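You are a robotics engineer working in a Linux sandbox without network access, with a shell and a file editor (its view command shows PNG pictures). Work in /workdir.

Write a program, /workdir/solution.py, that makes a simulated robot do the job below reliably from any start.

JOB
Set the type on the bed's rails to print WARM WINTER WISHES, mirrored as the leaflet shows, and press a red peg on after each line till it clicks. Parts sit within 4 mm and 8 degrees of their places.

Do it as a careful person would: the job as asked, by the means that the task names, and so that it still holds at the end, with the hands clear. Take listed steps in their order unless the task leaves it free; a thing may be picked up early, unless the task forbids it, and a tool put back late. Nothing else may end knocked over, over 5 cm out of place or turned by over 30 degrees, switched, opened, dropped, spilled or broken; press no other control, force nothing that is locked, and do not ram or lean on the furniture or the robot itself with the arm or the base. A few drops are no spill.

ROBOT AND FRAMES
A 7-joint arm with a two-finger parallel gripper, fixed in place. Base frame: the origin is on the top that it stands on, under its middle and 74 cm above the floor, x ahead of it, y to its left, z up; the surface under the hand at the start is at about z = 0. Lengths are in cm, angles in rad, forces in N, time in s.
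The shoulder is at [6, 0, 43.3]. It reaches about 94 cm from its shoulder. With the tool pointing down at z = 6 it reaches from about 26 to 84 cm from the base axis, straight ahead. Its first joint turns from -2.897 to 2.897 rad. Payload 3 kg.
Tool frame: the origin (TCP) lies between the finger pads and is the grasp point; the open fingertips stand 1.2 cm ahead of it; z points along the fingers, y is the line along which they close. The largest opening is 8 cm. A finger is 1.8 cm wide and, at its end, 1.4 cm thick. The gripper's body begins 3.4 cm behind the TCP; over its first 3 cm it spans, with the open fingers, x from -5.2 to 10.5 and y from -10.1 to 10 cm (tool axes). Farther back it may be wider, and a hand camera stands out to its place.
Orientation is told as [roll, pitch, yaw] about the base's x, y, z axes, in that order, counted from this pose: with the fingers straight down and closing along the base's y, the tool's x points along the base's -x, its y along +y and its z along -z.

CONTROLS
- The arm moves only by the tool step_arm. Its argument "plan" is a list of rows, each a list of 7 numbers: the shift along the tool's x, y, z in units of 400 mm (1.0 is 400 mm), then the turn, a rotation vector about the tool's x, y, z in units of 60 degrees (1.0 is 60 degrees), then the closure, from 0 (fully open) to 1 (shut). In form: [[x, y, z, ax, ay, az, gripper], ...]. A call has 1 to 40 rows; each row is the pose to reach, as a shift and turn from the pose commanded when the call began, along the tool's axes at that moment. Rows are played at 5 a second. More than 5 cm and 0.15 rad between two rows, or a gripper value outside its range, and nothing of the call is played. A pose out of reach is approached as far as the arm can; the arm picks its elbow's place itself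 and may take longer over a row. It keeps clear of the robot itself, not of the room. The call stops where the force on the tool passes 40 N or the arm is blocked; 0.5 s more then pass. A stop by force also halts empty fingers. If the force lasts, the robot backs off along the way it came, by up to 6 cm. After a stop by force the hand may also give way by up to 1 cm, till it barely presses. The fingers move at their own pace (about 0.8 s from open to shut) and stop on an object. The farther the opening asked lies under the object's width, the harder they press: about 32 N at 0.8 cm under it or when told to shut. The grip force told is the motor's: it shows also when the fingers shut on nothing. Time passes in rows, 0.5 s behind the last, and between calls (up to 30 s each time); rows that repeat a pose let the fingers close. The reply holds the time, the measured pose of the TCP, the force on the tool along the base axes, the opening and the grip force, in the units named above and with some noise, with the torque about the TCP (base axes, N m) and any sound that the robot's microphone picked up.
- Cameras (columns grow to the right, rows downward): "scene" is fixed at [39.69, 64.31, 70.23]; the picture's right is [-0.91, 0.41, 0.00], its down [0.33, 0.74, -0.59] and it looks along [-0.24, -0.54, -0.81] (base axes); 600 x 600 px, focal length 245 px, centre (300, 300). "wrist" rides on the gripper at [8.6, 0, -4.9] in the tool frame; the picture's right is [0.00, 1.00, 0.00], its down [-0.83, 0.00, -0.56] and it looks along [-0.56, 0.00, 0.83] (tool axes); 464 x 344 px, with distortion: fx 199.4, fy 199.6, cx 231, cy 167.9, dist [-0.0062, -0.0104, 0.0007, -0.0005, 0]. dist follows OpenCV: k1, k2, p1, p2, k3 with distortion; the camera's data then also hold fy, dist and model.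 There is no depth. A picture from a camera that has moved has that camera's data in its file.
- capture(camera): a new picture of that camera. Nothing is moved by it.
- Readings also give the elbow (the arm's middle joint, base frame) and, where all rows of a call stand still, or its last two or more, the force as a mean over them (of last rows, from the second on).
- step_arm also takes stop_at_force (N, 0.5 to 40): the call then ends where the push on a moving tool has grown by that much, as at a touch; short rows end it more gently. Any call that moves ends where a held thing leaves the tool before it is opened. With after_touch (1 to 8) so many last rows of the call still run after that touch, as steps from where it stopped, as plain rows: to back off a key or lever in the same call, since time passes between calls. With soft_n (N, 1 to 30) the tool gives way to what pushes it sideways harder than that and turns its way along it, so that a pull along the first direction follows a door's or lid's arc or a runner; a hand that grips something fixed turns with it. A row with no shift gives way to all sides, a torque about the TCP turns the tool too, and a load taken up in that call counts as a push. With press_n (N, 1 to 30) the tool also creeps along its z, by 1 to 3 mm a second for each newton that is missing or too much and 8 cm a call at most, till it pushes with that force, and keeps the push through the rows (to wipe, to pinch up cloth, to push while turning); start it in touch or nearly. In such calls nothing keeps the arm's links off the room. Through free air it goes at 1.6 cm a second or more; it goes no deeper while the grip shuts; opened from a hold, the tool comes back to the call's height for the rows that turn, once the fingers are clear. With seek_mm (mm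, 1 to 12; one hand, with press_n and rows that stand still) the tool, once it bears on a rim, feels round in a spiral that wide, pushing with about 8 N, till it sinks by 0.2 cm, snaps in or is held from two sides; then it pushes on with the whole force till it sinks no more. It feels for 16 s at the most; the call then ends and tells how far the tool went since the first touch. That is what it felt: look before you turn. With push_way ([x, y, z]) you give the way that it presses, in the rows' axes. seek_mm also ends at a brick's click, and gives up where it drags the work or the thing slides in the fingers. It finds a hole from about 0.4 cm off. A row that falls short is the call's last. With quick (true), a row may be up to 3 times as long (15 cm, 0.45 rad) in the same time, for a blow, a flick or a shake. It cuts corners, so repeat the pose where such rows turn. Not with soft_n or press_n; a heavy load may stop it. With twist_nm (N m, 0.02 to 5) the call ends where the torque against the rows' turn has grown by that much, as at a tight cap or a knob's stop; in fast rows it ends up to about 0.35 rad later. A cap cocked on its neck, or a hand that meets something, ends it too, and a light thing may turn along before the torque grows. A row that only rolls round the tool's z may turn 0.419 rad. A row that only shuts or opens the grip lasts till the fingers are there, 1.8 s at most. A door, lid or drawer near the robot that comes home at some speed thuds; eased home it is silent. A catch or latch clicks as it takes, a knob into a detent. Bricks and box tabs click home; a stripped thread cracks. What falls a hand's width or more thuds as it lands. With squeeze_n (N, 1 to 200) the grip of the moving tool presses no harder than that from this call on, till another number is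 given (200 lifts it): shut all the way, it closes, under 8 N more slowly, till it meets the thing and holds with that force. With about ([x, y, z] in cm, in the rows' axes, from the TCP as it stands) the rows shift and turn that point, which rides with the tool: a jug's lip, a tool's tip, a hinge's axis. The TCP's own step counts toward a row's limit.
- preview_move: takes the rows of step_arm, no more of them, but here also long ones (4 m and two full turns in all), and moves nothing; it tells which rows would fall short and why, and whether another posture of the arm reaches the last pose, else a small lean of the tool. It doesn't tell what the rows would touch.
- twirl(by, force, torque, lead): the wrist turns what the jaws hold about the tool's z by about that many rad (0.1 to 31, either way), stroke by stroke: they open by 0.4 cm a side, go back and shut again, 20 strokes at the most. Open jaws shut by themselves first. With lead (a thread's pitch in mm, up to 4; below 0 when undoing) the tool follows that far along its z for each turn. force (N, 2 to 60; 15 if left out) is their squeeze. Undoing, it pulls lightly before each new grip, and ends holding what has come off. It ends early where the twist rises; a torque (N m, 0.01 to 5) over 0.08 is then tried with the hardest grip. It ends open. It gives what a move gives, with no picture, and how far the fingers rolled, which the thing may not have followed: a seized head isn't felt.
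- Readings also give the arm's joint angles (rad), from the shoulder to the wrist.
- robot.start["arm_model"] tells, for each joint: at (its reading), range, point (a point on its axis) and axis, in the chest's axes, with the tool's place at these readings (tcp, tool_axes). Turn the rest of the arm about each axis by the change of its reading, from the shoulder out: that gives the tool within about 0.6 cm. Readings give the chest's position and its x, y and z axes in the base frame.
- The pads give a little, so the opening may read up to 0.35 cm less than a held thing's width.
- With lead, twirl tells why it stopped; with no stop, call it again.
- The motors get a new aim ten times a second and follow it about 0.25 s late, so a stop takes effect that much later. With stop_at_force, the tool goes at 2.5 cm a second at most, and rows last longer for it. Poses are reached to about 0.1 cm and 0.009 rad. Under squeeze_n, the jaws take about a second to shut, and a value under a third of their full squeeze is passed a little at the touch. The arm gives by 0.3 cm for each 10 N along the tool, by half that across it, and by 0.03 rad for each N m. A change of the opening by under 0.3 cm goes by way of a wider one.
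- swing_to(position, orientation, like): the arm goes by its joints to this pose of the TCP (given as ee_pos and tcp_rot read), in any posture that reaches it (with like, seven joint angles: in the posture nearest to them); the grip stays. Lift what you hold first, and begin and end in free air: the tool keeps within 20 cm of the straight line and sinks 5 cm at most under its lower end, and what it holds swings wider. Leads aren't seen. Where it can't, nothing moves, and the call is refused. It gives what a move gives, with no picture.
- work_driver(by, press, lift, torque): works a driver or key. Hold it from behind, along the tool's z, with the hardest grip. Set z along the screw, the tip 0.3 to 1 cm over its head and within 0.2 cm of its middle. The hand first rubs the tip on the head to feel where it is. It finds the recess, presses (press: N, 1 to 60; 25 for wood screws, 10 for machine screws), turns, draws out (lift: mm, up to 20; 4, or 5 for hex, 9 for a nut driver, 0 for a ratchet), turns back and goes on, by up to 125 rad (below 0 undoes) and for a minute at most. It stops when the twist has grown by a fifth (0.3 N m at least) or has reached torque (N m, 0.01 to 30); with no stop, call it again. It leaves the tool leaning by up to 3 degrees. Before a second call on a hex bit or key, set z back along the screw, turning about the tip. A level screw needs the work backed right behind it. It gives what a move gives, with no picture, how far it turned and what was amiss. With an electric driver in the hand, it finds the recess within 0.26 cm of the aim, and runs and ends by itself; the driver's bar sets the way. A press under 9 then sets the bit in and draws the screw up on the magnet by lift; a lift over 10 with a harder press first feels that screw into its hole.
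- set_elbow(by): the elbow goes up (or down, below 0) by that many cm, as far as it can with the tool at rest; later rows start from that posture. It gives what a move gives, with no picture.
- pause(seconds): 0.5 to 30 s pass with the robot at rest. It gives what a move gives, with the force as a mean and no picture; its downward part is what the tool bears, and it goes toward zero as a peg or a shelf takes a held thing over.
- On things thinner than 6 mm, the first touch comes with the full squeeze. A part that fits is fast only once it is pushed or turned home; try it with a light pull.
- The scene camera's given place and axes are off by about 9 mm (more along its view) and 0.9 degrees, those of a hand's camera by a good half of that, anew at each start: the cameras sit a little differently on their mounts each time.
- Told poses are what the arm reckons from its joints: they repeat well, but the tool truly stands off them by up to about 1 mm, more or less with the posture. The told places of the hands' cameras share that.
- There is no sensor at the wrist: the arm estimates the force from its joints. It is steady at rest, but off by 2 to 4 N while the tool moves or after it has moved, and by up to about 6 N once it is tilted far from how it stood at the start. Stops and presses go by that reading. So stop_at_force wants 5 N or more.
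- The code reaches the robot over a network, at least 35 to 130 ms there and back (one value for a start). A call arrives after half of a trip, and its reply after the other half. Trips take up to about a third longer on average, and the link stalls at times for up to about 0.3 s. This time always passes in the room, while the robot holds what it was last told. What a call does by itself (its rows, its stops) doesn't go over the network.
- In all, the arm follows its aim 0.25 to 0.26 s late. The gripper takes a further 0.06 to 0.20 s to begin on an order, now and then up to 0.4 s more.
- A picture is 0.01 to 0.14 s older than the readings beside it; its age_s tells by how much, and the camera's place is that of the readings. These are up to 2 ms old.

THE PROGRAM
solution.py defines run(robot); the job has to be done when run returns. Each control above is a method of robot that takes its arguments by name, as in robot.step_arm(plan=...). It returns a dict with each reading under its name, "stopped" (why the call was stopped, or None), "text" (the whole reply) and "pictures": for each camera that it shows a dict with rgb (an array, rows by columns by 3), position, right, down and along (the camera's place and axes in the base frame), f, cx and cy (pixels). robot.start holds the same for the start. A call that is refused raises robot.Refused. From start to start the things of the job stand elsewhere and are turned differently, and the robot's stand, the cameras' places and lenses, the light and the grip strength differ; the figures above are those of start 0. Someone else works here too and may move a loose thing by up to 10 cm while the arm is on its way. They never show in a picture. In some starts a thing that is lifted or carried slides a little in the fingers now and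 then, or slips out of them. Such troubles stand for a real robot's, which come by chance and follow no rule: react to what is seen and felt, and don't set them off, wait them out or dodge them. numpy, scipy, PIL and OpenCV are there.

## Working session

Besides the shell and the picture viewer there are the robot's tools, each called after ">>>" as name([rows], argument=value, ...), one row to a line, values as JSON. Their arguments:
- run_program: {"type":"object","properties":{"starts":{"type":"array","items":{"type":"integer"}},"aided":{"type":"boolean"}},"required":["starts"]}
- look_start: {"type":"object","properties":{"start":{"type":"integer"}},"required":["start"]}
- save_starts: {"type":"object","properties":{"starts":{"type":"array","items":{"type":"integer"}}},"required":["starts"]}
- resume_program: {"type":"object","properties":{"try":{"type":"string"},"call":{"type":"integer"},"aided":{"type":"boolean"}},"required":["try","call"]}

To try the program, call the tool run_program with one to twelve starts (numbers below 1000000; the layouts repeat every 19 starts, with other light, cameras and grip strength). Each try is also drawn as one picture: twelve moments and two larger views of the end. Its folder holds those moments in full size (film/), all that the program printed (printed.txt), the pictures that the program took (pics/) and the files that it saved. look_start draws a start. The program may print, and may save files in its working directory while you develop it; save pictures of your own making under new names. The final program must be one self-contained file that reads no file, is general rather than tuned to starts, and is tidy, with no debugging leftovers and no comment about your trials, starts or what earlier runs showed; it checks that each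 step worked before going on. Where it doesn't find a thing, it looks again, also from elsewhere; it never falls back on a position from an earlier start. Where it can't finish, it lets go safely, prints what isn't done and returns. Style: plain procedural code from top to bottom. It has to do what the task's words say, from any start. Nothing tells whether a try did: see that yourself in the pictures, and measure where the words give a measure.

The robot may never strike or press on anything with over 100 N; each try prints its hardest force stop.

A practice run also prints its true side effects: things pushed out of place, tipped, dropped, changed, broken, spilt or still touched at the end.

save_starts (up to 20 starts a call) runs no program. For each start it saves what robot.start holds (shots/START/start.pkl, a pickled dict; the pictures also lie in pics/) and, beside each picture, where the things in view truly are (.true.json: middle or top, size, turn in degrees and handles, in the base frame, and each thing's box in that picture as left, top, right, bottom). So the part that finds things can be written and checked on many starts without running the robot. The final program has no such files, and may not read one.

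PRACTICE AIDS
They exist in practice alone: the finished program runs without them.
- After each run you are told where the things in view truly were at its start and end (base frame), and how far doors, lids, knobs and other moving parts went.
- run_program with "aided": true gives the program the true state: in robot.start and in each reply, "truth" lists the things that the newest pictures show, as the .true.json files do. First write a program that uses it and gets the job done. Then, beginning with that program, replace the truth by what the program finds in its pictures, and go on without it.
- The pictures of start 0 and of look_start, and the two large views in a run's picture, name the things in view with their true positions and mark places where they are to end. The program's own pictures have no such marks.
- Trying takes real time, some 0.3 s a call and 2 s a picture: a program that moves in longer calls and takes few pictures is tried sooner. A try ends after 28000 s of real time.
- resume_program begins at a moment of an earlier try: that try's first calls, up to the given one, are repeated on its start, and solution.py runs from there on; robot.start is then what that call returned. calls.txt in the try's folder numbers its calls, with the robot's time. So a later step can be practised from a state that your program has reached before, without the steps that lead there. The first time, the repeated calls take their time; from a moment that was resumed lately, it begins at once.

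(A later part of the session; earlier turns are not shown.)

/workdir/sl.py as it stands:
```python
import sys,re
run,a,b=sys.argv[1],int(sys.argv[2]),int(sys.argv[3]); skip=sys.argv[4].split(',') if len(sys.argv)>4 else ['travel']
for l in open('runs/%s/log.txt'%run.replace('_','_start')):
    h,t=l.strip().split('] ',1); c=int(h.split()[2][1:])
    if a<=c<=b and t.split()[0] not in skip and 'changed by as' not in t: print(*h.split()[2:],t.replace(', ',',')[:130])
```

```bash
cd /workdir && cat src/00_head.py src/10_geom.py src/20_arm.py
```

```text
"""Sets WARM WINTER WISHES in wooden type on the bed's rails and pegs each line.

Lengths are in cm and angles in rad. A pose is a 4 x 4 matrix in the base frame.
The bed's frame lies on the table under the bed's middle, with x along the rails
toward the brass stops and y toward the leaflet. A block's frame lies in its middle,
with x along its groove, y toward the head of its letter and z out of its face.
"""
from functools import lru_cache
from itertools import product
from types import SimpleNamespace

import cv2
import numpy as np
from scipy.optimize import least_squares
from scipy.spatial.transform import Rotation

MAT_SIZE, MAT_RIM, MAT_TOP, MAT_MIDDLE = (66.62, 26.6), 0.4, 0.9, (0.0, 4.48)
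BED_SIZE, BED_EDGE, BED_TOP = (23.1, 15.22), 1.9, 2.05
RAILS, RAIL_LENGTHS, RAIL_TOP = (4.8, 0.0, -4.8), (12.66, 12.82, 12.73), 2.55
STUDS, STUD_TOP = (-6.94, -7.12, -7.02), 3.2
STOP_SIZE, STOP_TOP, STOP_FACE = (0.8, 3.0), 3.3, 7.0
LEAFLET_SIZE, LEAFLET_LEAN, LEAFLET_FOOT = (42.0, 29.7), 0.52, (0.0, 23.5)
PLATE = ((-25.0, -12.6, 0.0), (15.0, 21.7, 10.0))

LINES = ("WARM*", "WINTER", "WISHES")
WIDTHS = {"W": 3.02, "A": 2.22, "R": 2.12, "M": 2.32, "*": 2.73, "I": 1.31, "N": 2.04, "T": 2.35, "E": 1.93,
          "S": 2.18, "H": 2.01}
SYMMETRIC = "IN*"
LOOKALIKE_TURNS = {"*": (np.pi / 3, -np.pi / 3), "S": (np.pi,), "H": (np.pi,)}
BLOCK_LENGTH, BLOCK_HEIGHT, RELIEF = 3.0, 2.3, 0.2
TYPE_TOP = BED_TOP + BLOCK_HEIGHT
GROOVE_WIDTH, GROOVE_DEPTH = 0.48, 0.68
PEG, PEG_RADIUS, PEG_HEIGHT, PEG_CHAMFER = "o", 1.08, 2.2, 0.12

# Outlines of the mirrored letters in mm, clockwise, with their holes counterclockwise.
GLYPHS = {
    "W": [[(-13.5, 11.5), (-9.2, 11.5), (-5.8, -4.5), (-2.3, 11.5), (2.3, 11.5), (5.8, -4.5), (9.2, 11.5),
           (13.5, 11.5), (8.4, -11.5), (3.5, -11.5), (0, 4.5), (-3.5, -11.5), (-8.4, -11.5)]],
    "A": [[(-9.6, -11.5), (-2.3, 11.5), (2.3, 11.5), (9.6, -11.5), (5.3, -11.5), (3.6, -6), (-3.6, -6), (-5.3, -11.5)],
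          [(-2.4, -2), (2.4, -2), (0, 5.8)]],
    "R": [[(9, 11.5), (9, -11.5), (4.8, -11.5), (4.8, -2.8), (0.2, -2.8), (-4.5, -11.5), (-9, -11.5), (-4, -2),
           (-7.2, 0.5), (-8.2, 4.5), (-7, 9), (-2.5, 11.5)],
          [(4.8, 7.6), (-2, 7.6), (-4, 4.4), (-2, 1.2), (4.8, 1.2)]],
    "M": [[(-10.1, 11.5), (-4.5, 11.5), (0, -3.5), (4.5, 11.5), (10.1, 11.5), (10.1, -11.5), (6.2, -11.5), (6.2, 4),
           (1.4, -11.5), (-1.4, -11.5), (-6.2, 4), (-6.2, -11.5), (-10.1, -11.5)]],
    "*": [[(radius * np.cos(np.radians(arm + by)), -radius * np.sin(np.radians(arm + by))) for arm in range(0, 360, 60)
           for by, radius in ((0, 12.3), (7, 11.3), (18, 8.4), (30, 9.4), (42, 8.4), (53, 11.3))]],
    "I": [[(-2.1, 11.5), (2.1, 11.5), (2.1, -11.5), (-2.1, -11.5)]],
    "N": [[(-8.6, 11.5), (-4.5, 11.5), (-4.5, -5), (3.7, 11.5), (8.6, 11.5), (8.6, -11.5), (4.5, -11.5), (4.5, 5),
           (-3.7, -11.5), (-8.6, -11.5)]],
    "T": [[(-8.4, 11.5), (8.4, 11.5), (8.4, 7.6), (2.1, 7.6), (2.1, -11.5), (-2.1, -11.5), (-2.1, 7.6), (-8.4, 7.6)]],
    "E": [[(-7.5, 11.5), (8, 11.5), (8, -11.5), (-8, -11.5), (-8, -7.7), (3.8, -7.7), (3.8, -2), (-6.5, -2),
           (-6.5, 2), (3.8, 2), (3.8, 7.6), (-7.5, 7.6)]],
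    "S": [[(-7.8, 5.6), (-6, 9.6), (-2, 11.7), (2, 11.7), (6, 9.6), (7.7, 5), (6, 0.7), (2, -1.5), (-2.5, -2.8),
           (-4.2, -5), (-2.5, -7.5), (0.5, -8), (3.5, -7), (4.8, -4.6), (8.6, -5.4), (6.5, -9.7), (2, -11.9),
           (-2, -11.9), (-6.5, -9.7), (-8.5, -5), (-6.5, -0.5), (-2, 1.7), (2, 2.9), (3.3, 5), (2, 7.2), (0, 7.8),
           (-2.7, 7), (-3.8, 4.9)]],
    "H": [[(-8.6, 11.5), (-4.3, 11.5), (-4.3, 2.5), (4.3, 2.5), (4.3, 11.5), (8.6, 11.5), (8.6, -11.5), (4.3, -11.5),
           (4.3, -1.6), (-4.3, -1.6), (-4.3, -11.5), (-8.6, -11.5)]],
}

SHORT_ENOUGH = 0.24
UNREAD = "?"
CREASE, CROWN, ROUND, DARK, GLYPH = range(5)
WARM, INK, RED = (1, 0, -1), (1, -2, 1), (1, -1, 0)
CAMERA_AT, SIGHT_TILT = (8.6, 0.0, -4.9), 0.42
DOWN = np.diag([-1.0, 1.0, -1.0])
UP = np.array([0.0, 0.0, 1.0])

# Views that cover the bed and the table: the point in the bed's frame, the distance, the slant and the heading.
BED_VIEWS = ((0, 8, 28, 0.3, 1.57), (0, 0, 18, 0.42, 2.9), (0, 0, 17, 0.0, 1.57), (0, 0, 18, 0.42, 0.2))
TABLE_VIEWS = ((-14, 19, 20, 0.3, 0.4), (-12, -14, 22, 0.2, 1.57), (-33, -11, 22, 0.2, 1.57), (-37, 5, 22, 0.2, 1.57),
               (-33, 18, 21, 0.1, 1.57), (-11, 19, 21, 0.0, 1.57), (11, 19, 21, 0.0, 1.57), (32, 18, 21, 0.1, 1.57),
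               (34, 4, 22, 0.2, 1.57), (29, -8, 22, 0.2, 1.57), (9, -14, 22, 0.2, 1.57), (14, 19, 20, 0.3, 2.7))

now = SimpleNamespace()


# ---------------------------------------------------------------- geometry

def pose(place=(0, 0, 0), axes=np.eye(3)):
    result = np.eye(4)
    result[:3, :3], result[:3, 3] = axes, place
    return result


def turn(x=0.0, y=0.0, z=0.0):
    return Rotation.from_rotvec([x, y, z]).as_matrix()


def flat_pose(x, y, yaw, z=0.0):
    return pose((x, y, z), turn(z=yaw))


def nudge(step):
    """The small motion given as a shift and a rotation vector."""
    return pose(step[:3], turn(*step[3:6]))


def shifted(frame, by):
    return pose(frame[:3, 3] + by, frame[:3, :3])


def carry(frame, points):
    return np.asarray(points, float) @ frame[:3, :3].T + frame[:3, 3]


def local(frame, points):
    return (np.asarray(points, float) - frame[:3, 3]) @ frame[:3, :3]


def yaw_of(frame):
    return np.arctan2(frame[1, 0], frame[0, 0])


def rotation_vector(axes):
    return Rotation.from_matrix(axes).as_rotvec()


def apart(a, b):
    """The distance and the angle between two poses."""
    return (np.linalg.norm(a[:3, 3] - b[:3, 3]),
            np.linalg.norm(rotation_vector(a[:3, :3].T @ b[:3, :3])))


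def unit(vectors):
    vectors = np.asarray(vectors, float)
    return vectors / np.maximum(np.linalg.norm(vectors, axis=-1, keepdims=True), 1e-9)


def grid(*ranges):
    return np.stack(np.meshgrid(*ranges, indexing="ij"), -1).reshape(-1, len(ranges))


def box(low, high, frame=np.eye(4)):
    """A box between two corners, as the pose of its middle and its half sizes."""
    low, high = np.array(low, float), np.array(high, float)
    return frame @ pose((low + high) / 2), (high - low) / 2


def box_distance(solid, points):
    beyond = np.abs(local(solid[0], points)) - solid[1]
    return np.linalg.norm(np.maximum(beyond, 0), axis=-1) + np.minimum(beyond.max(-1), 0)


def box_skin(low, high, spacing):
    """Points spread over the faces of a box."""
    points = grid(*[np.linspace(a, b, int(np.ceil((b - a) / spacing)) + 1) for a, b in zip(low, high)])
    return points[(np.isclose(points, low) | np.isclose(points, high)).any(1)]


# ---------------------------------------------------------------- the arm's model

def read_arm_model(start):
    model = start["arm_model"]
    chest = pose(start["chest position"], np.array(start["chest axes"]).T)
    now.joint_zero = np.array(model["at"])
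    now.joint_range = np.array(model["range"])
    now.joint_points = carry(chest, model["point"])
    now.joint_axes = unit(np.array(model["axis"]) @ chest[:3, :3].T)
    now.tool_zero = told_pose(start)


def told_pose(reply):
    return pose(reply["ee_pos"], Rotation.from_euler("xyz", reply["tcp_rot"]).as_matrix() @ DOWN)


def arm_shape(joints):
    """Tool poses, joint points and joint axes for rows of joint angles."""
    link = np.tile(np.eye(4), (len(joints), 1, 1))
    points, axes = [], []
    for k, (point, axis) in enumerate(zip(now.joint_points, now.joint_axes)):
        points.append(link[:, :3, :3] @ point + link[:, :3, 3])
        axes.append(link[:, :3, :3] @ axis)
        step = np.tile(np.eye(4), (len(joints), 1, 1))
        step[:, :3, :3] = Rotation.from_rotvec(np.outer(joints[:, k] - now.joint_zero[k], axis)).as_matrix()
        step[:, :3, 3] = point - step[:, :3, :3] @ point
        link = link @ step
    return link @ now.tool_zero, np.stack(points, 1), np.stack(axes, 1)


def solve_joints(tools, seeds=None):
    """Joint angles for many tool poses, and for each whether it is reached."""
    tools = np.asarray(tools)
    low, high = now.joint_range[:, 0] + 0.04, now.joint_range[:, 1] - 0.04
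    if seeds is None:
        wrist = tools[:, :3, 3] - 20 * tools[:, :3, 2] - now.joint_points[0]
        heading = np.arctan2(wrist[:, 1], wrist[:, 0])
        roll = heading - np.arctan2(-tools[:, 0, 1], tools[:, 1, 1])
        middle = (low[6] + high[6]) / 2
        seeds = np.tile([0, 0.4, 0, 2.2, 0, 0.5, 0], (len(tools), 1))
        seeds[:, 0], seeds[:, 6] = heading, (roll - middle + np.pi) % (2 * np.pi) - np.pi + middle
    joints = np.clip(np.broadcast_to(seeds, (len(tools), 7)), low, high)
    for step in range(30):
        reached, points, axes = arm_shape(joints)
        miss = np.hstack([(tools[:, :3, 3] - reached[:, :3, 3]) / 30,
                          rotation_vector(tools[:, :3, :3] @ reached[:, :3, :3].transpose(0, 2, 1))])
        slopes = np.concatenate([np.cross(axes, reached[:, None, :3, 3] - points) / 30, axes], 2)
        room = np.minimum(joints - low, high - joints)
        drift = 0.3 * np.clip(0.3 - room, 0, 1) * np.sign((low + high) / 2 - joints)
        drift[:, 2] -= 0.1 * joints[:, 2]
        drift *= step < 22
        wanted = miss - np.einsum("nk,nkj->nj", drift, slopes)
        weighted = slopes * np.clip(room / 0.1, 0.05, 1)[:, :, None]
        pull = np.linalg.solve(slopes.transpose(0, 2, 1) @ weighted + 1e-3 * np.eye(6), wanted[:, :, None])
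        change = drift + (weighted @ pull)[:, :, 0]
        change *= 0.4 / np.maximum(np.abs(change).max(1, keepdims=True), 0.4)
        joints = np.clip(joints + change, low, high)
    return joints, np.abs(miss).max(1) < 0.003


def posture_strain(joints):
    """Grows as joints near their limits, the arm nears its full stretch or the elbow swings out."""
    room = np.minimum(joints - now.joint_range[:, 0], now.joint_range[:, 1] - joints)
    return ((np.clip(1 - room / 0.3, 0, 1) ** 2).sum(1) + np.clip((0.95 - joints[:, 3]) / 0.4, 0, 2) ** 2
            + 2 * np.clip(np.abs(joints[:, 2]) - 0.35, 0, 1))


# ---------------------------------------------------------------- keeping clear

HAND_POINTS = np.vstack([
    box_skin((-2.2, -10.1, -5.4), (2.2, 10.1, -3.5), 1.7),
    box_skin((-3.2, -10.4, -10.5), (3.2, 10.4, -5.4), 3.5),
    box_skin((-5.2, -4.5, -10.5), (-3.2, 4.5, -5.0), 2.3),
    box_skin((7.2, -1.8, -7.6), (11.2, 1.8, -3.4), 1.8),
    box_skin((-6.5, -6.5, -15.5), (6.5, 6.5, -11.5), 6.5)])
FINGER_SECTIONS = ((1.2, 1.4), (0.6, 1.45), (0.0, 1.5), (-0.7, 1.65), (-1.5, 2.2), (-2.4, 2.6), (-3.4, 2.7))


def finger_points(opening):
    return np.array([(x, side * (opening / 2 + part * thick), z) for z, thick in FINGER_SECTIONS
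                     for x in (-0.9, 0, 0.9) for part in (0, 0.5, 1) for side in (-1, 1)])


def walls():
    """The back wall with what stands along it, and the side wall."""
    return [box((-200, 43, 0), (200, 200, 200), now.bed), box((-200, 31, 0), (-30, 43, 12), now.bed),
            box((48, 27, 0), (200, 43, 20), now.bed), box((69, -200, 0), (200, 200, 200), now.bed)]


def screens():
    """The leaflet and the plate that the robot stands on."""
    width, height = LEAFLET_SIZE
    return [box((-width / 2, 0, -30), (width / 2, height, 0), now.leaflet), box(*PLATE)]


def big_solids():
    """The walls and the screens, the table, the robot's own column and the post behind it."""
    return walls() + screens() + [box((-200, -200, -50), (200, 200, 0)), box((-10, -8, 10), (13.5, 8, 45)),
                                  box((-25, 8, 10), (-10, 22, 120))]


def fixtures():
    """The mat, the bed and the stops."""
    middle, half = np.array(MAT_MIDDLE), np.array(MAT_SIZE) / 2 + MAT_RIM
    return [box((*(middle - half), -5), (*(middle + half), MAT_TOP), now.bed),
            box((-BED_SIZE[0] / 2, -BED_SIZE[1] / 2, -5), (BED_SIZE[0] / 2, BED_SIZE[1] / 2, BED_TOP), now.bed)
            ] + [box((STOP_FACE, rail - 1.5, 0), (STOP_FACE + STOP_SIZE[0], rail + 1.5, STOP_TOP), now.bed) for rail in RAILS]


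def small_solids(but=None):
    """The fixtures with the rails and the studs, and all known parts but one."""
    rails = [box((STOP_FACE - length, rail - 0.2, 0), (STOP_FACE, rail + 0.2, RAIL_TOP), now.bed)
             for length, rail in zip(RAIL_LENGTHS, RAILS)]
    studs = [box((stud - 0.3, rail - 0.3, 0), (stud + 0.3, rail + 0.3, STUD_TOP), now.bed) for stud, rail in zip(STUDS, RAILS)]
    return fixtures() + rails + studs + [(part.pose, part.size / 2) for part in now.parts
                                         if part is not but and part is not now.held]


def clearance(tools, points, solids):
    """For each tool pose, the least distance from the given tool points to the solids."""
    tools = np.asarray(tools)
    spots = points @ tools[:, :3, :3].transpose(0, 2, 1) + tools[:, None, :3, 3]
    span = np.linalg.norm(points, axis=1).max()
    least = np.full(len(tools), 3.0)
    for solid in solids:
        near = box_distance(solid, tools[:, :3, 3]) < span + 3
        if near.any():
            least[near] = np.minimum(least[near], box_distance(solid, spots[near]).min(1))
    return least


def arm_clearance(joints):
    """For each posture, the least distance from the wrist, the forearm and the elbow to the big solids."""
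    tools, points, axes = arm_shape(joints)
    elbow, wrist, side = points[:, 3], points[:, 5], axes[:, 5]
    balls = np.stack([tools[:, :3, 3] - 17 * tools[:, :3, 2], tools[:, :3, 3] - 25 * tools[:, :3, 2],
                      wrist, wrist + 8 * side, 0.7 * wrist + 0.3 * elbow + 7 * side,
                      0.4 * wrist + 0.6 * elbow], 1)
    return np.min([box_distance(solid, balls).min(1) - 5.5 for solid in big_solids()]
                  + [box_distance(solid, elbow) - 11.5 for solid in walls()], 0)


def free_room(tools, joints, opening):
    """How far the whole robot stays from everything, beyond its safety margin."""
    points = np.vstack([HAND_POINTS, finger_points(opening)])
    if now.held:
        points = np.vstack([points, carry(now.grip, box_skin(-now.held.size / 2, now.held.size / 2, 1.0))])
    return np.minimum(clearance(tools, points, big_solids() + small_solids()), arm_clearance(joints)) - 1.2
```

```bash
cd /workdir && cat src/30_move.py src/90_run.py dbg.py; python sl.py 019_52 385 412 none
```

```text
# ---------------------------------------------------------------- moving

def note(reply):
    now.reply = reply
    now.tool = told_pose(reply)
    now.joints = np.array(reply["joint angles"])
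    if now.held:
        now.held.pose = now.tool @ now.grip
    return reply


def play(poses, opening=None, **options):
    """Runs the tool through nearby poses in one call; an opening is kept from then on."""
    if opening is not None:
        now.opening = opening
    rows = []
    for target in poses:
        step = np.linalg.inv(now.tool) @ target
        rows.append([*(step[:3, 3] / 40), *(rotation_vector(step[:3, :3]) / (np.pi / 3)), 1 - now.opening / 8])
    try:
        reply = note(now.robot.step_arm(plan=np.array(rows).tolist(), **options))
    except now.robot.Refused:
        DBG('REFUSED')
        return False
    distance, angle = apart(now.tool, poses[-1])
    return not reply["stopped"] and distance < 1.2 and angle < 0.05


def line(start, end, stride=4.5):
    """Poses on the straight way from one pose to another."""
    distance, angle = apart(start, end)
    count = int(max(1, np.ceil(distance / stride), np.ceil(angle / 0.14)))
    vector = rotation_vector(start[:3, :3].T @ end[:3, :3])
    return [pose(start[:3, 3] + part * (end[:3, 3] - start[:3, 3]), start[:3, :3] @ turn(*(part * vector)))
            for part in np.arange(1, count + 1) / count]


def follow(poses, opening=None):
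    """Runs the tool along a fine path in few rows and calls; if it meets something, it goes back and shuns that goal."""
    rows = [now.tool]
    for target, ahead in zip(poses, poses[1:] + [None]):
        distance, angle = apart(rows[-1], target if ahead is None else ahead)
        if ahead is None or distance > 4.5 or angle > 0.14:
            rows += line(rows[-1], target)
    first = 1
    while first < len(rows):
        last = first + 1
        while last < min(len(rows), first + 40) and apart(now.tool, rows[last])[1] < 3.0:
            last += 1
        if not play(rows[first:last], opening):
            if any(word in str(now.reply["stopped"]) for word in ("blocked", "force")):
                now.shunned.append(rows[-1])
                reached = np.argmin([np.dot(apart(now.tool, row), (1, 30)) for row in rows[:last]])
                play(line(now.tool, rows[max(0, reached - 2)], 2.0))
            return False
        first = last
    return True


def shunning(tools):
    """An extra cost for tool poses near a goal that the arm was stopped on its way to."""
    return np.array([4.0 * sum(np.all(np.less(apart(tool, goal), (7, 0.5))) for goal in now.shunned) for tool in tools])


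def joint_path(tools, postures):
    """Poses and postures that lead through the given ones, evenly in the joints."""
    poses, steps = [], []
    errors = np.linalg.inv(arm_shape(np.array(postures))[0]) @ np.array(tools)
    errors = np.hstack([errors[:, :3, 3], rotation_vector(errors[:, :3, :3])])
    for k in range(len(tools) - 1):
        count = int(max(np.abs(postures[k + 1] - postures[k]).max() / 0.035, apart(tools[k], tools[k + 1])[0])) + 1
        parts = np.arange(1, count + 1)[:, None] / count
        joints = postures[k] + parts * (postures[k + 1] - postures[k])
        poses += [tool @ nudge(errors[k] + part * (errors[k + 1] - errors[k]))
                  for tool, part in zip(arm_shape(joints)[0], parts)]
        steps.append(joints)
    return poses, np.vstack(steps)


def raised(tool, posture, height):
    """A pose above the given one, drawn toward the arm's easy range as far as it must be."""
    outward = unit((tool[:3, 3] - now.joint_points[0]) * [1, 1, 0])
    tools = [shifted(tool, UP * height + outward * out) for out in (0, -3, 3, -7, 7, -12, 12, -20)]
    joints, reached = solve_joints(tools, posture)
    best = np.argmax(np.minimum(free_room(tools, joints, now.opening), 0.5) + 10 * reached)
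    return tools[best], joints[best]


def stopovers(target, posture):
    """Ever wider ways to a pose, as the poses and postures between: none, over both ends, or first a step aside."""
    yield []
    for height in (1.5, 3.5, 7, 12, 20):
        yield [raised(now.tool, now.joints, height), raised(target, posture, height)]
    steps = [shifted(now.tool, turn(z=heading) @ (18, 0, 4)) for heading in np.arange(8) * np.pi / 4]
    for step, joints, reached in zip(steps, *solve_joints(steps, now.joints)):
        if reached:
            yield [(step, joints), raised(target, posture, 12)]


def travel(target, posture, opening=None):
    """Goes through free air to a pose, on the first way that is clear."""
    widest = max(now.opening, opening or 0, now.reply["gripper_width"])
    best = None
    for between in stopovers(target, posture):
        poses, joints = joint_path(*zip((now.tool, now.joints), *between, (target, posture)))
        checked = np.array([now.tool] + poses[::2] + [target])
        room = free_room(checked, np.vstack([now.joints, joints[::2], posture]), widest)
        allowed = [room[end] + 0.25 * np.linalg.norm(checked[:, :3, 3] - checked[end, :3, 3], axis=1) for end in (0, -1)]
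        spare = (room - np.minimum(np.min(allowed, 0), 0)).min()
        if best is None or spare > best[0] + 0.1:
            best = spare, poses
        if best[0] > -0.3:
            break
    DBG('travel', len(between), round(best[0], 2), len(best[1]))
    return best[0] > -1.0 and follow(best[1], opening)


def creep(target, force, stride=0.5):
    """Moves straight to a pose and stops at a touch; tells whether it got there."""
    return play(line(now.tool, target, max(stride, apart(now.tool, target)[0] / 39)), stop_at_force=force)


def rise(height):
    """Lifts the tool straight along its pads, gently at first."""
    way = rising_way(now.tool)
    clear = shifted(now.tool, min(height, 1.8) * way)
    return play(line(now.tool, clear, 0.6) + line(clear, shifted(now.tool, height * way), 2.0))


def rising_way(tool):
    """The most upward way that runs along the pads."""
    return unit(UP - tool[:3, 1] * tool[2, 1])


# ---------------------------------------------------------------- the job

def survey():
    """Finds the bed, the leaflet and the parts; tells whether the bed was found."""
    first = [make_view(now.robot.start["pictures"][name], name == "wrist") for name in ("scene", "wrist")]
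    for view in first: SAVE(view)
    far = first[:1]
    for swerve in (0.0, 0.6, -0.6):
        score, now.bed = find_mat(far)
        DBG('mat', score)
        now.leaflet = now.bed @ pose((*LEAFLET_FOOT, 0), turn(x=np.pi / 2 - LEAFLET_LEAN))
        views = tour(BED_VIEWS, swerve)
        if views and calibrate(views):
            views += tour(TABLE_VIEWS)
            calibrate(views)
            find_leaflet(views)
            learn_wood(views)
            search_table(views)
            return True
        now.mount = np.eye(4)
        far = views + [snap("scene")]
    return False


def run(robot):
    vars(now).clear()
    vars(now).update(robot=COUNTED(robot), mount=np.eye(4), parts=[], held=None, opening=8.0, rail_offset=0.0, shunned=[])
    note(robot.start)
    read_arm_model(robot.start)
    blocks = [(row, column) for row, letters in enumerate(LINES) for column in range(len(letters))]
    pegs = [(row, len(letters)) for row, letters in enumerate(LINES)]
    if survey():
        if complete(blocks):
            complete(blocks + pegs)
        tour(BED_VIEWS[:1])
    else:
        print("The hand could not get a close look at the bed.")
    for row, column in open_slots(blocks + pegs):
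        print(f"Not done: line {row + 1}, place {column + 1} ({kind_for((row, column))}).")


import pickle as _pk, time as _tm
_T0 = _tm.time(); _N = [0]; _V = []; _CALLS = [0]
def DBG(*a):
    with open("log.txt", "a") as f: print('[%d %d c%d v%d]' % (_tm.time() - _T0, getattr(now, 'reply', {}).get('clock', 0), _CALLS[0], _N[0] - 1), *[np.round(x, 2).tolist() if isinstance(x, (np.ndarray, float)) else x for x in a], file=f)
def _state():
    return {k: v for k, v in vars(now).items() if k not in ('robot', 'views')} | {'reply': {k: v for k, v in now.reply.items() if k != 'pictures'}}
def SAVE(view):
    view.number = _N[0]; _N[0] += 1
    with open('views.pkl', 'ab') as f:
        _pk.dump({k: v for k, v in vars(view).items() if k in ('told', 'on_hand', 'tool', 'opening', 'rgb', 'focal', 'centre', 'dist', 'number')} | {'state': _state(), 'call': _CALLS[0], 'truth': getattr(now.robot, 'truth', None)}, f)
def CHECK(name):
    DBG('CHECK', name)
    _pk.dump(_state(), open('state_%d.pkl' % _CALLS[0], 'wb'))
def RESTORE(robot, path):
    now.shunned = []; vars(now).update(_pk.load(open('/workdir/runs/' + path, 'rb'))); now.robot = COUNTED(robot); _CALLS[0] = int(path.split('_')[-1][:-4])
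class COUNTED:
    def __init__(self, robot): self.robot, self.start, self.Refused = robot, robot.start, robot.Refused
    def __getattr__(self, name):
        if name == 'truth': return None
        def call(**k):
            r = getattr(self.robot, name)(**k); _CALLS[0] += 1
            if 'truth' in r: self.truth = r['truth']
            if r.get('stopped') or 'heard' in r: DBG('STOP', name, str(r.get('stopped'))[:70], '| HEARD', r.get('heard'))
            return r
        return call
c388 v86 down [-0.18,0.03,0.01] 0.0 [-0.4,0.7,0.4]
c389 v86 slid [0.01,0.04,0.0] [-0.5,1.2,0.1]
c392 v87 placed E 0.83 0.88 [-0.03,-0.03,0.0] [-0.01,0.13,0.43] 0.0
c392 v87 CHECK ('fill',(2,5),'S')
c392 v87 travel 0 0.74 44
c395 v88 again S S 2.18 0.98 0.94 [-0.26,-0.07,0.12] tilt 34.04
c395 v88 travel 0 1.26 57
c396 v88 STOP step_arm stopped in row 27: the arm was blocked (forearm on something outside); | HEARD None
c397 v88 STOP step_arm stopped in row 1: the arm was blocked (forearm on something outside);  | HEARD None
c397 v88 CHECK ('fill',(2,5),'S')
c397 v88 travel 0 0.0 44
c398 v88 STOP step_arm stopped in row 1: the arm was blocked (forearm on something outside);  | HEARD None
c399 v88 STOP step_arm stopped in row 1: the arm was blocked (forearm on something outside);  | HEARD None
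c399 v88 CHECK ('fill',(2,5),'S')
c399 v88 travel 0 0.0 48
c400 v88 STOP step_arm stopped in row 2: the arm was blocked; the commanded pose is now the m | HEARD None
c401 v88 STOP step_arm stopped in row 1: the arm was blocked; the commanded pose is now the m | HEARD None
c401 v88 CHECK ('fill',(2,5),'S')
c401 v88 travel 0 0.0 56
c402 v88 STOP step_arm stopped in row 2: the arm was blocked (forearm on something outside);  | HEARD None
c403 v88 STOP step_arm stopped in row 1: the arm was blocked (forearm on something outside);  | HEARD None
c403 v88 CHECK ('fill',(2,5),'S')
c403 v88 travel 0 0.0 31
c404 v88 STOP step_arm stopped in row 2: the arm was blocked (forearm on something outside);  | HEARD None
c405 v88 STOP step_arm stopped in row 1: the arm was blocked (forearm on something outside);  | HEARD None
c405 v88 CHECK ('fill',(2,5),'S')
c405 v88 travel 0 0.0 34
c406 v88 STOP step_arm stopped in row 2: the arm was blocked (forearm on something outside);  | HEARD None
c407 v88 STOP step_arm stopped in row 1: the arm was blocked; the commanded pose is now the m | HEARD None
c407 v88 CHECK ('fill',(2,5),'S')
c407 v88 travel 0 0.0 70
c409 v89 again S S 2.18 0.94 0.95 [0.1,0.03,-0.16] tilt 29.79
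c409 v89 travel 0 0.0 55
c411 v90 again S S 2.18 0.89 0.95 [0.11,-0.05,0.02] tilt 29.55
c411 v90 travel 0 0.29 31
```

```bash
cd /workdir && cat src/80_hand.py
```

```text
# ---------------------------------------------------------------- keeping track of the parts

def loose_parts():
    return [part for part in now.parts if part.slot is None and part is not now.held]


def forget(part):
    now.parts = [other for other in now.parts if other is not part]


def look_again(part, views):
    """Replaces what is known of a part by what the views show in its place; if they show none, looks all round."""
    forget(part)
    seen = identify(part.pose[:3, 3], views, [part])
    DBG('again', part.kind, *((seen.kind, seen.size[0], seen.worth, seen.read, seen.pose[:3, 3] - part.pose[:3, 3], 'tilt', np.degrees(np.arccos(np.clip(seen.pose[2, 2], -1, 1)))) if seen else ()))
    if seen is None or seen.worth < 0.5:
        search_near(part.pose[:3, 3])
        return False
    if seen.kind == part.kind == PEG and not seen.read:
        seen.read = part.read
        if seen.pose[:3, 2] @ part.pose[:3, 2] < 0:
            seen.pose = seen.pose @ pose(axes=turn(x=np.pi))
    vars(part).update(vars(seen), tries=part.tries, examined=part.examined)
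    now.parts.append(part)
    return True


def examine(part):
    """Looks at a part from close by; at a lying peg also along its axis, so that its ends show."""
    spot, axis = part.pose[:3, 3], part.pose[:3, 2]
    views = views_around(spot, 15)
    if part.kind == PEG and abs(axis[2]) < 0.7:
        for end in (-axis, axis):
            views += look_at(spot, 15, 0.85, np.arctan2(end[1], end[0]))
    part.examined = True
    look_again(part, views)


def rescan(views, middle, reach):
    """Brings the list of loose parts near a point up to date; gives the places that stay unexplained."""
    covered = []
    for part in list(now.parts):
        near = [view for view in nearest_views(part.pose[:3, 3], views) if sees(view, corners_of(part), 32).all()]
        if near and np.all(np.abs(local(now.bed, part.pose[:3, 3]) - local(now.bed, middle))[:2] < reach):
            worth = judged(new_part(part.kind, part.pose, part.size[0]), near).worth
            if part.slot and worth < 0.6:
                covered.append(part.pose[:3, 3] + BLOCK_HEIGHT * UP)
            elif worth < 0.5:
                forget(part)
    doubts = find_parts(views, middle, reach, covered)
    DBG('scan', ''.join(sorted(part.kind for part in loose_parts())), len(now.parts), [local(now.bed, d)[:2].round().tolist() for d in doubts])
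    return doubts


def views_around(spot, distance):
    """Two pictures of a spot from different sides."""
    views = look_at(spot, distance, 0.35)
    return views + look_at(spot, distance, 0.5, yaw_of(now.tool) + np.pi + 1.3 * np.sign(now.joints[6] + 0.8))


def search_near(spot):
    """Looks for a part that is no longer where it was."""
    spot = np.r_[spot[:2], ground(spot) + 1.2]
    for doubt in rescan(views_around(spot, 24), spot, (15, 15))[:3]:
        rescan(views_around(doubt, 15), doubt, (4, 4))


def tour(stations, swerve=0.0):
    views = []
    for x, y, distance, slant, heading in stations:
        views += look_at(carry(now.bed, (x, y, 1.5)), distance, slant, yaw_of(now.bed) + heading + swerve)
    return views


def search_table(views):
    now.parts = [part for part in now.parts if part.slot]
    now.doubts = rescan(views, carry(now.bed, (0, -1, 0)), (52, 32))


# ---------------------------------------------------------------- taking and setting down

def sliding_axes():
    """The level way along the pads, the closing line and the way in which a held part would slide down."""
    closing, downward = now.tool[:3, 1], -rising_way(now.tool)
    return np.c_[np.cross(closing, downward), closing, downward]


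def grip_terms(part):
    """Equations for a small motion that would set a held part square and centred between the pads."""
    closing, axes, ways = now.tool[:3, 1], part.pose[:3, :3], sliding_axes()
    nearest = axes[:, np.abs(closing @ axes).argmax()]
    nearest = nearest * np.sign(nearest @ closing)
    if part.kind == PEG and abs(closing @ axes[:, 2]) < 0.7:
        nearest = unit(closing - axes[:, 2] * (closing @ axes[:, 2]))
    expected = now.tool @ now.grip
    wanted = np.r_[(expected[:3, 3] - part.pose[:3, 3]) @ ways, np.cross(nearest, closing) @ ways]
    wanted[1] = closing @ (now.tool[:3, 3] - part.pose[:3, 3])
    wanted[4] = rotation_vector(expected[:3, :3] @ axes.T) @ closing
    firm = np.array([5, 20, 2, 100, 30, 100])
    return np.kron(np.eye(2), ways.T) * firm[:, None], wanted * firm


def holding():
    """Whether the fingers still hold the part; if not, it is looked for."""
    if now.held and now.reply["gripper_width"] < 0.9:
        part, now.held = now.held, None
        DBG('LOST', part.kind, local(now.bed, now.tool[:3, 3]))
        forget(part)
        play([now.tool], 3.0)
        search_near(now.tool[:3, 3])
    return now.held is not None


def measure_grip(view):
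    """The held part as a wrist picture shows it, where it may have slid and turned between the pads."""
    view.opening = 9.0
    part, middle, ways = now.held, now.held.pose[:3, 3], sliding_axes()
    frames = np.array([pose(middle, turn(*ways[:, 1] * angle) @ part.pose[:3, :3]) for angle in np.arange(-0.6, 0.61, 0.05)])
    shifts = grid(np.arange(-0.4, 0.41, 0.08), [0], np.arange(-0.5, 1.31, 0.05)) @ ways.T
    total, weight = edge_answers(view, part, frames, shifts)
    match = total - 0.25 * weight
    guesses = [new_part(part.kind, shifted(frames[k], shifts[match[:, k].argmax()]), part.size[0]) for k in np.argsort(-match.max(0))[:10]]
    guesses.append(new_part(part.kind, part.pose, part.size[0]))
    for guess in guesses:
        fit_part(guess, [view], (3, 2, 1.5, 1.5), grip_terms)
        if part.kind == PEG:
            guess.pose = guess.pose @ flat_pose(0, 0, -yaw_of(np.linalg.inv(part.pose) @ guess.pose))
        distance, angle = apart(guess.pose, part.pose)
        guess.worth = guess.evidence - min(8, 10 * distance + 40 * angle)
    return max(guesses, key=lambda guess: guess.worth)


def check_grip():
    seen = measure_grip(snap())
    change = np.linalg.inv(now.tool) @ seen.pose @ np.linalg.inv(now.grip)
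    DBG('grip', now.held.kind, seen.score, (change @ now.grip)[:3, 3] - now.grip[:3, 3], np.degrees(rotation_vector(change[:3, :3])), now.reply['gripper_width'])
    now.held.pose, now.grip = seen.pose, np.linalg.inv(now.tool) @ seen.pose


def over_grasp(grasp, height):
    return shifted(grasp.tool, height * rising_way(grasp.tool))


def take(part, plan):
    """Looks closely at a part, grips it as the plan says and lifts it; tells whether the hand then holds it."""
    grasp = plan(part)
    for _ in range(3):
        if not (grasp and travel(over_grasp(grasp, 5), grasp.posture, grasp.opening) and look_again(part, [snap()])):
            return False
        grasp = plan(part)
        if grasp and np.all(np.less(apart(now.tool, over_grasp(grasp, 5)), (1.5, 0.3))):
            break
    if not (grasp and travel(over_grasp(grasp, 3.2), grasp.posture, grasp.opening)):
        return False
    if creep(grasp.tool, 8):
        play([grasp.tool], 0.0)
        DBG('shut', now.reply['gripper_width'], grasp.width, grasp.total, np.degrees(np.arccos(-now.tool[2, 2])), np.array(now.reply['force']))
        if grasp.width - 0.4 < now.reply["gripper_width"] < max(grasp.width + 0.3, grasp.span):
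            now.held, now.grip = part, shifted(grasp.grip, local(now.tool, grasp.tool[:3, 3]) * [1, 0, 1])
            rise(4.0)
            return holding()
        play([now.tool], grasp.opening)
    rise(5.0)
    part.examined = False
    return False


def holding_at(place):
    """The tool pose that puts the held part at a pose."""
    return place @ np.linalg.inv(now.grip)


def let_go(opening):
    part, now.held = now.held, None
    play([now.tool] * 2, opening)
    rise(5.0)
    return part


def set_aside():
    """Sets the held part down in the open, as nearly face up as the hand can."""
    opening = now.reply["gripper_width"] + 1.2
    check_grip()
    for _ in range(3):
        landing = best_landing(now.held, now.grip, opening)
        DBG('aside', *((local(now.bed, landing[0][:3, 3]), np.degrees(np.arccos(-landing[0][2, 2])), np.degrees(np.arccos(np.clip((landing[0] @ now.grip)[2, 2], -1, 1)))) if landing else ()))
        arrived = landing and travel(shifted(landing[0], 3 * UP), landing[1])
        if not holding():
            return
        planned = now.grip
        check_grip()
        if arrived and apart(planned, now.grip)[1] < 0.15:
            break
    part_gap, finger_gap, hand_gap = ((points[:, 2] - ground(points)).min() for points in (
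        corners_of(now.held), carry(now.tool, finger_points(opening)), carry(now.tool, HAND_POINTS)))
    lowest = shifted(now.tool, -min(part_gap + 0.25, finger_gap, hand_gap - 0.2) * UP)
    if creep(shifted(lowest, 1.25 * UP), 8):
        creep(lowest, 6, 0.15)
    if holding():
        part = let_go(opening)
        look_again(part, [snap()])


# ---------------------------------------------------------------- seating the parts

def kind_for(slot):
    row, column = slot
    return (LINES[row] + PEG)[column]


def slot_pose(slot, short=0.0):
    """Where a block or, after the last block of a line, the peg belongs; a block may be left short of it."""
    row, column = slot
    if kind_for(slot) == PEG:
        return now.bed @ pose((STUDS[row], RAILS[row], BED_TOP + PEG_HEIGHT / 2))
    widths = np.array([WIDTHS[letter] for letter in LINES[row]])
    widths += (RAIL_LENGTHS[row] - widths.sum()) / len(widths)
    along = STOP_FACE - widths[:column].sum() - widths[column] / 2 - short
    return now.bed @ pose((along, RAILS[row], BED_TOP + BLOCK_HEIGHT / 2))


def shortfall(slot):
    """How far short of its slot the robot's stand makes the hand leave a block; the next block pushes it home."""
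    choices = grid(np.arange(0, 5, 0.25), (0, np.pi))
    tools = [slot_pose(slot, short) @ pose(0.9 * UP, turn(z=way) @ DOWN) for short, way in choices]
    return choices[np.argmax(clearance(tools, HAND_POINTS, big_solids()) > 0.4), 0]


def entry_of(slot):
    """How far short of its slot a block has to come down."""
    before = slot[0], max(0, slot[1] - 1)
    seen = [-local(slot_pose(before), part.pose[:3, 3])[0] for part in now.parts if part.slot == before]
    return max(shortfall(slot), shortfall(before), *seen)


def open_slots(slots):
    return [slot for slot in slots if all(part.slot != slot for part in now.parts)]


def held_offset(goal):
    return local(goal, now.held.pose[:3, 3])


def held_by(goal, *offset):
    """The tool pose that holds the part at an offset from its goal."""
    return holding_at(goal @ pose(offset))


def grip_suits_slot():
    """Whether the part sits upright in the fingers, with their tips clear of its neighbour and of the bed."""
    half = now.held.size / 2
    tips = local(now.grip, finger_points(now.reply["gripper_width"]))
    tips = tips[tips[:, 2] < half[2]]
    gap = 0.17 if now.held.kind == PEG else 0.03
    return now.grip[2, 2] < -0.93 and np.all(tips[:, 0] < half[0] + gap) and np.all(tips[:, 2] > 0.2 - half[2])


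def seat_block(goal, back):
    """Lowers the held block short of its place, feels for the rail to either side and slides the block up."""
    play(line(now.tool, held_by(goal, -back - 0.15, 0, 2.8)))
    if not creep(held_by(goal, -back - 0.1, 0, 1.0), 7, 0.4):
        return False
    for aside in now.rail_offset + np.array([0, 0.1, -0.1, 0.2, -0.2]):
        play([held_by(goal, -back, aside, 0.85)])
        creep(held_by(goal, -back, aside, -0.4), 6, 0.1)
        DBG('down', held_offset(goal), aside, np.array(now.reply['force']) @ goal[:3, :3])
        if held_offset(goal)[2] < 0.28 or now.reply["gripper_width"] < 0.9:
            break
    else:
        return False
    now.rail_offset = 0.7 * aside
    for lift in (0.05, 0.0, 0.0):
        if held_offset(goal)[0] < -0.1:
            creep(shifted(now.tool, lift * UP + (0.05 - held_offset(goal)[0]) * goal[:3, 0]), 12, 0.12)
            DBG('slid', held_offset(goal), np.array(now.reply['force']) @ goal[:3, :3])
    return True


def seat_peg(goal):
    """Presses the held peg on its stud; tells whether it clicked."""
    play(line(now.tool, held_by(goal, 0, 0, 2.8)))
    if not creep(held_by(goal, 0, 0, 1.6), 7, 0.4):
        return False
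    play([held_by(goal, 0, 0, 1.5)])
    creep(held_by(goal, 0, 0, -0.4), 6, 0.1)
    DBG('down', held_offset(goal), np.array(now.reply['force']) @ goal[:3, :3])
    if "snap" not in str(now.reply.get("heard")) and now.reply["gripper_width"] > 0.9:
        play([now.tool] * 2, press_n=15, seek_mm=4)
        DBG('sought', held_offset(goal), np.array(now.reply['force']) @ goal[:3, :3])
    return "snap" in str(now.reply.get("heard"))


def seen_short(part, goal, views):
    """How far short of its goal the views show a part standing square on the bed; None if they don't show it so."""
    forget(part)
    best, least_worth = None, 0.45
    for short, view in product((0,) if part.kind == PEG else np.arange(0, 3, 0.5), nearest_views(goal[:3, 3], views)):
        seen = judged(fit_part(new_part(part.kind, goal @ pose((-short, 0, 0))), [view], (4, 3)), [view])
        at = local(goal, seen.pose[:3, 3])
        DBG('placed', part.kind, seen.worth, seen.read, at, np.degrees(rotation_vector(goal[:3, :3].T @ seen.pose[:3, :3])), short)
        square = seen.pose[2, 2] > 0.995 and (part.kind == PEG or apart(seen.pose, goal)[1] < 0.1)
        along = 0 if part.kind == PEG else min(0, at[0])
        if square and seen.worth > least_worth and np.linalg.norm(at - (along, 0, 0)) < 0.35:
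            best, least_worth = -along, seen.worth
            if seen.worth > 0.65:
                break
    now.parts.append(part)
    return best


def measure_short(part, goal, views):
    """As the views show it, or, where that isn't at its goal, as closer looks do."""
    short = seen_short(part, goal, views)
    if short is None or short > SHORT_ENOUGH:
        again = seen_short(part, goal, views_around(goal[:3, 3], 15))
        return short if again is None else again
    return short


def close_up(row, short):
    for part in now.parts:
        if part.slot and part.slot[0] == row and part.kind != PEG:
            part.pose = slot_pose(part.slot, short)


def release_in(slot):
    """Lets go of a seated part and looks at it; tells whether it stands in its slot."""
    planned = shortfall(slot)
    part = let_go(now.reply["gripper_width"] + (0.9 if now.held.kind == PEG else 0.42))
    close_up(slot[0], planned)
    short = measure_short(part, slot_pose(slot, planned), [snap()])
    part.examined = False
    if short is not None and short <= SHORT_ENOUGH:
        part.slot, part.pose = slot, slot_pose(slot, planned)
    elif short is not None:
        part.pose = slot_pose(slot, planned + short)
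        close_up(slot[0], planned + short)
    return part.slot is not None


def way_round(end):
    """Tool poses and postures that lead to a pose by the bed's corners, so as not to pass over the type that is set."""
    corners = carry(now.bed, [(x, y, end[2, 3]) for x, y in ((-12, 11.5), (12, 11.5), (12, -11.5), (-12, -11.5))])
    tools = [pose(corner, end[:3, :3]) for corner in corners] + [end]
    postures, reached = solve_joints(tools, solve_joints([end])[0][0])
    free = reached & (free_room(tools, postures, now.opening) > 0) & (posture_strain(postures) < 1.5)
    taken = np.reshape([part.pose[:2, 3] for part in now.parts if part.slot], (-1, 1, 2))

    def risk(way):
        places = [now.tool[:2, 3]] + [tools[k][:2, 3] for k in way]
        points = np.vstack([np.linspace(a, b, int(np.linalg.norm(b - a)) + 1) for a, b in zip(places, places[1:])])
        return 0.08 * len(points) + (np.linalg.norm(points - taken, axis=2) < 4).any(0).sum()

    ways = [way + [4] for way in ([], [0], [2], [1, 0], [2, 3]) if free[way].all()]
    return [(tools[k], postures[k]) for k in min(ways, key=risk)]


def deliver(slot):
    """Carries the held part to its slot and seats it; tells whether it then stands there."""
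    goal, back = slot_pose(slot, shortfall(slot)), entry_of(slot) - shortfall(slot) + 0.2
    for attempt in range(3):
        for tool, posture in way_round(held_by(goal, -7, -4, 3.8)):
            travel(tool, posture)
            if not holding():
                return False
        check_grip()
        if not grip_suits_slot():
            DBG('UNSUITED', now.grip)
            break
        tool = held_by(goal, -back - 0.15, 0, 3.4)
        seated = travel(tool, solve_joints([tool], now.joints)[0][0]) and (
            seat_peg(goal) if now.held.kind == PEG else seat_block(goal, back + 0.2 * attempt))
        if not holding():
            return False
        if seated:
            return release_in(slot)
        rise(3.8 - held_offset(goal)[2])
    if holding():
        set_aside()
    search_near(goal[:3, 3])
    return False


def strays_on_bed(parts):
    """The loose parts that lie in the way of the lines, the highest and the farthest from the stops first."""
    zone = box((-9.5, -8.3, 0), (8.5, 8.3, 9), now.bed)
    strays = [part for part in parts if box_distance(zone, corners_of(part)).min() < 0]
    return sorted(strays, key=lambda part: local(now.bed, part.pose[:3, 3]) @ (1, 0, -10))


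def in_surplus(part):
    """Whether more parts of this kind seem to be there than the job has, so that one of them was misread."""
    return sum(other.kind == part.kind for other in now.parts) > "".join(line + PEG for line in LINES).count(part.kind)


def parts_to_try():
    """The loose parts that haven't been given up on, the least tried first."""
    return sorted((part for part in loose_parts() if part.tries < 8), key=lambda part: part.tries)


def fill(slot):
    """Finds a part for a slot and sets it there; tells whether that worked."""
    kind, searches = kind_for(slot), [0.8, -0.8]

    def slot_grasp(part):
        return direct_grasp(part, slot_pose(slot, entry_of(slot))) if part.kind == kind else None

    def effort(part):
        """The cost of bringing a part straight to the slot; infinite while it or other parts have to be shifted first."""
        grasp = all(stray is part for stray in strays_on_bed(parts_to_try())) and slot_grasp(part)
        return grasp.total + part.tries if grasp and grasp.total < 3 + 2 * part.tries else np.inf

    def clearing_grasp(part):
        if np.isfinite(effort(part)):
            return None
        return strays_on_bed([part]) and part.kind != UNREAD and direct_grasp(part, part.pose) or shifting_grasp(part)

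    for _ in range(30):
        CHECK(('fill', slot, kind))
        loose = parts_to_try()
        strays, fitting = strays_on_bed(loose), [part for part in loose if part.kind == kind]
        efforts = [effort(part) for part in fitting]
        awkward = strays or fitting or [part for part in loose if part.kind == UNREAD and kind != PEG]
        suspects = [part for part in loose if in_surplus(part) and not part.examined]
        if np.isfinite(efforts).any():
            part = fitting[np.argmin(efforts)]
            part.tries += 1
            if take(part, slot_grasp) and deliver(slot):
                return True
        elif awkward and not awkward[0].examined and (strays or not awkward[0].read):
            examine(awkward[0])
        elif awkward:
            if take(awkward[0], clearing_grasp):
                set_aside()
            awkward[0].tries += 1
        elif now.doubts:
            doubt = now.doubts.pop(0)
            rescan(views_around(doubt, 15), doubt, (5, 5))
        elif suspects:
            examine(suspects[0])
        elif searches:
            search_table(tour(BED_VIEWS[:3] + TABLE_VIEWS, searches.pop()))
        else:
            break
    return False


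def check_slots():
    """Looks over all that is set; a part that is amiss counts as loose again, with the rest of its line."""
    views = tour(BED_VIEWS[1:])
    for part in sorted((part for part in now.parts if part.slot), key=lambda part: part.slot):
        short = part.slot and measure_short(part, slot_pose(part.slot), views)
        if part.slot and (short is None or short > 0.33):
            row, column = part.slot
            DBG('AMISS', part.slot)
            for other in now.parts:
                if other.slot and other.slot[0] == row and other.slot[1] >= column:
                    other.slot, other.tries, other.examined = None, 0, False


def complete(slots):
    """Fills the slots in their order until a look over the bed finds all of them filled."""
    for _ in range(3):
        if not all(fill(slot) for slot in open_slots(slots)):
            return False
        check_slots()
        if not open_slots(slots):
            return True
    return False
```

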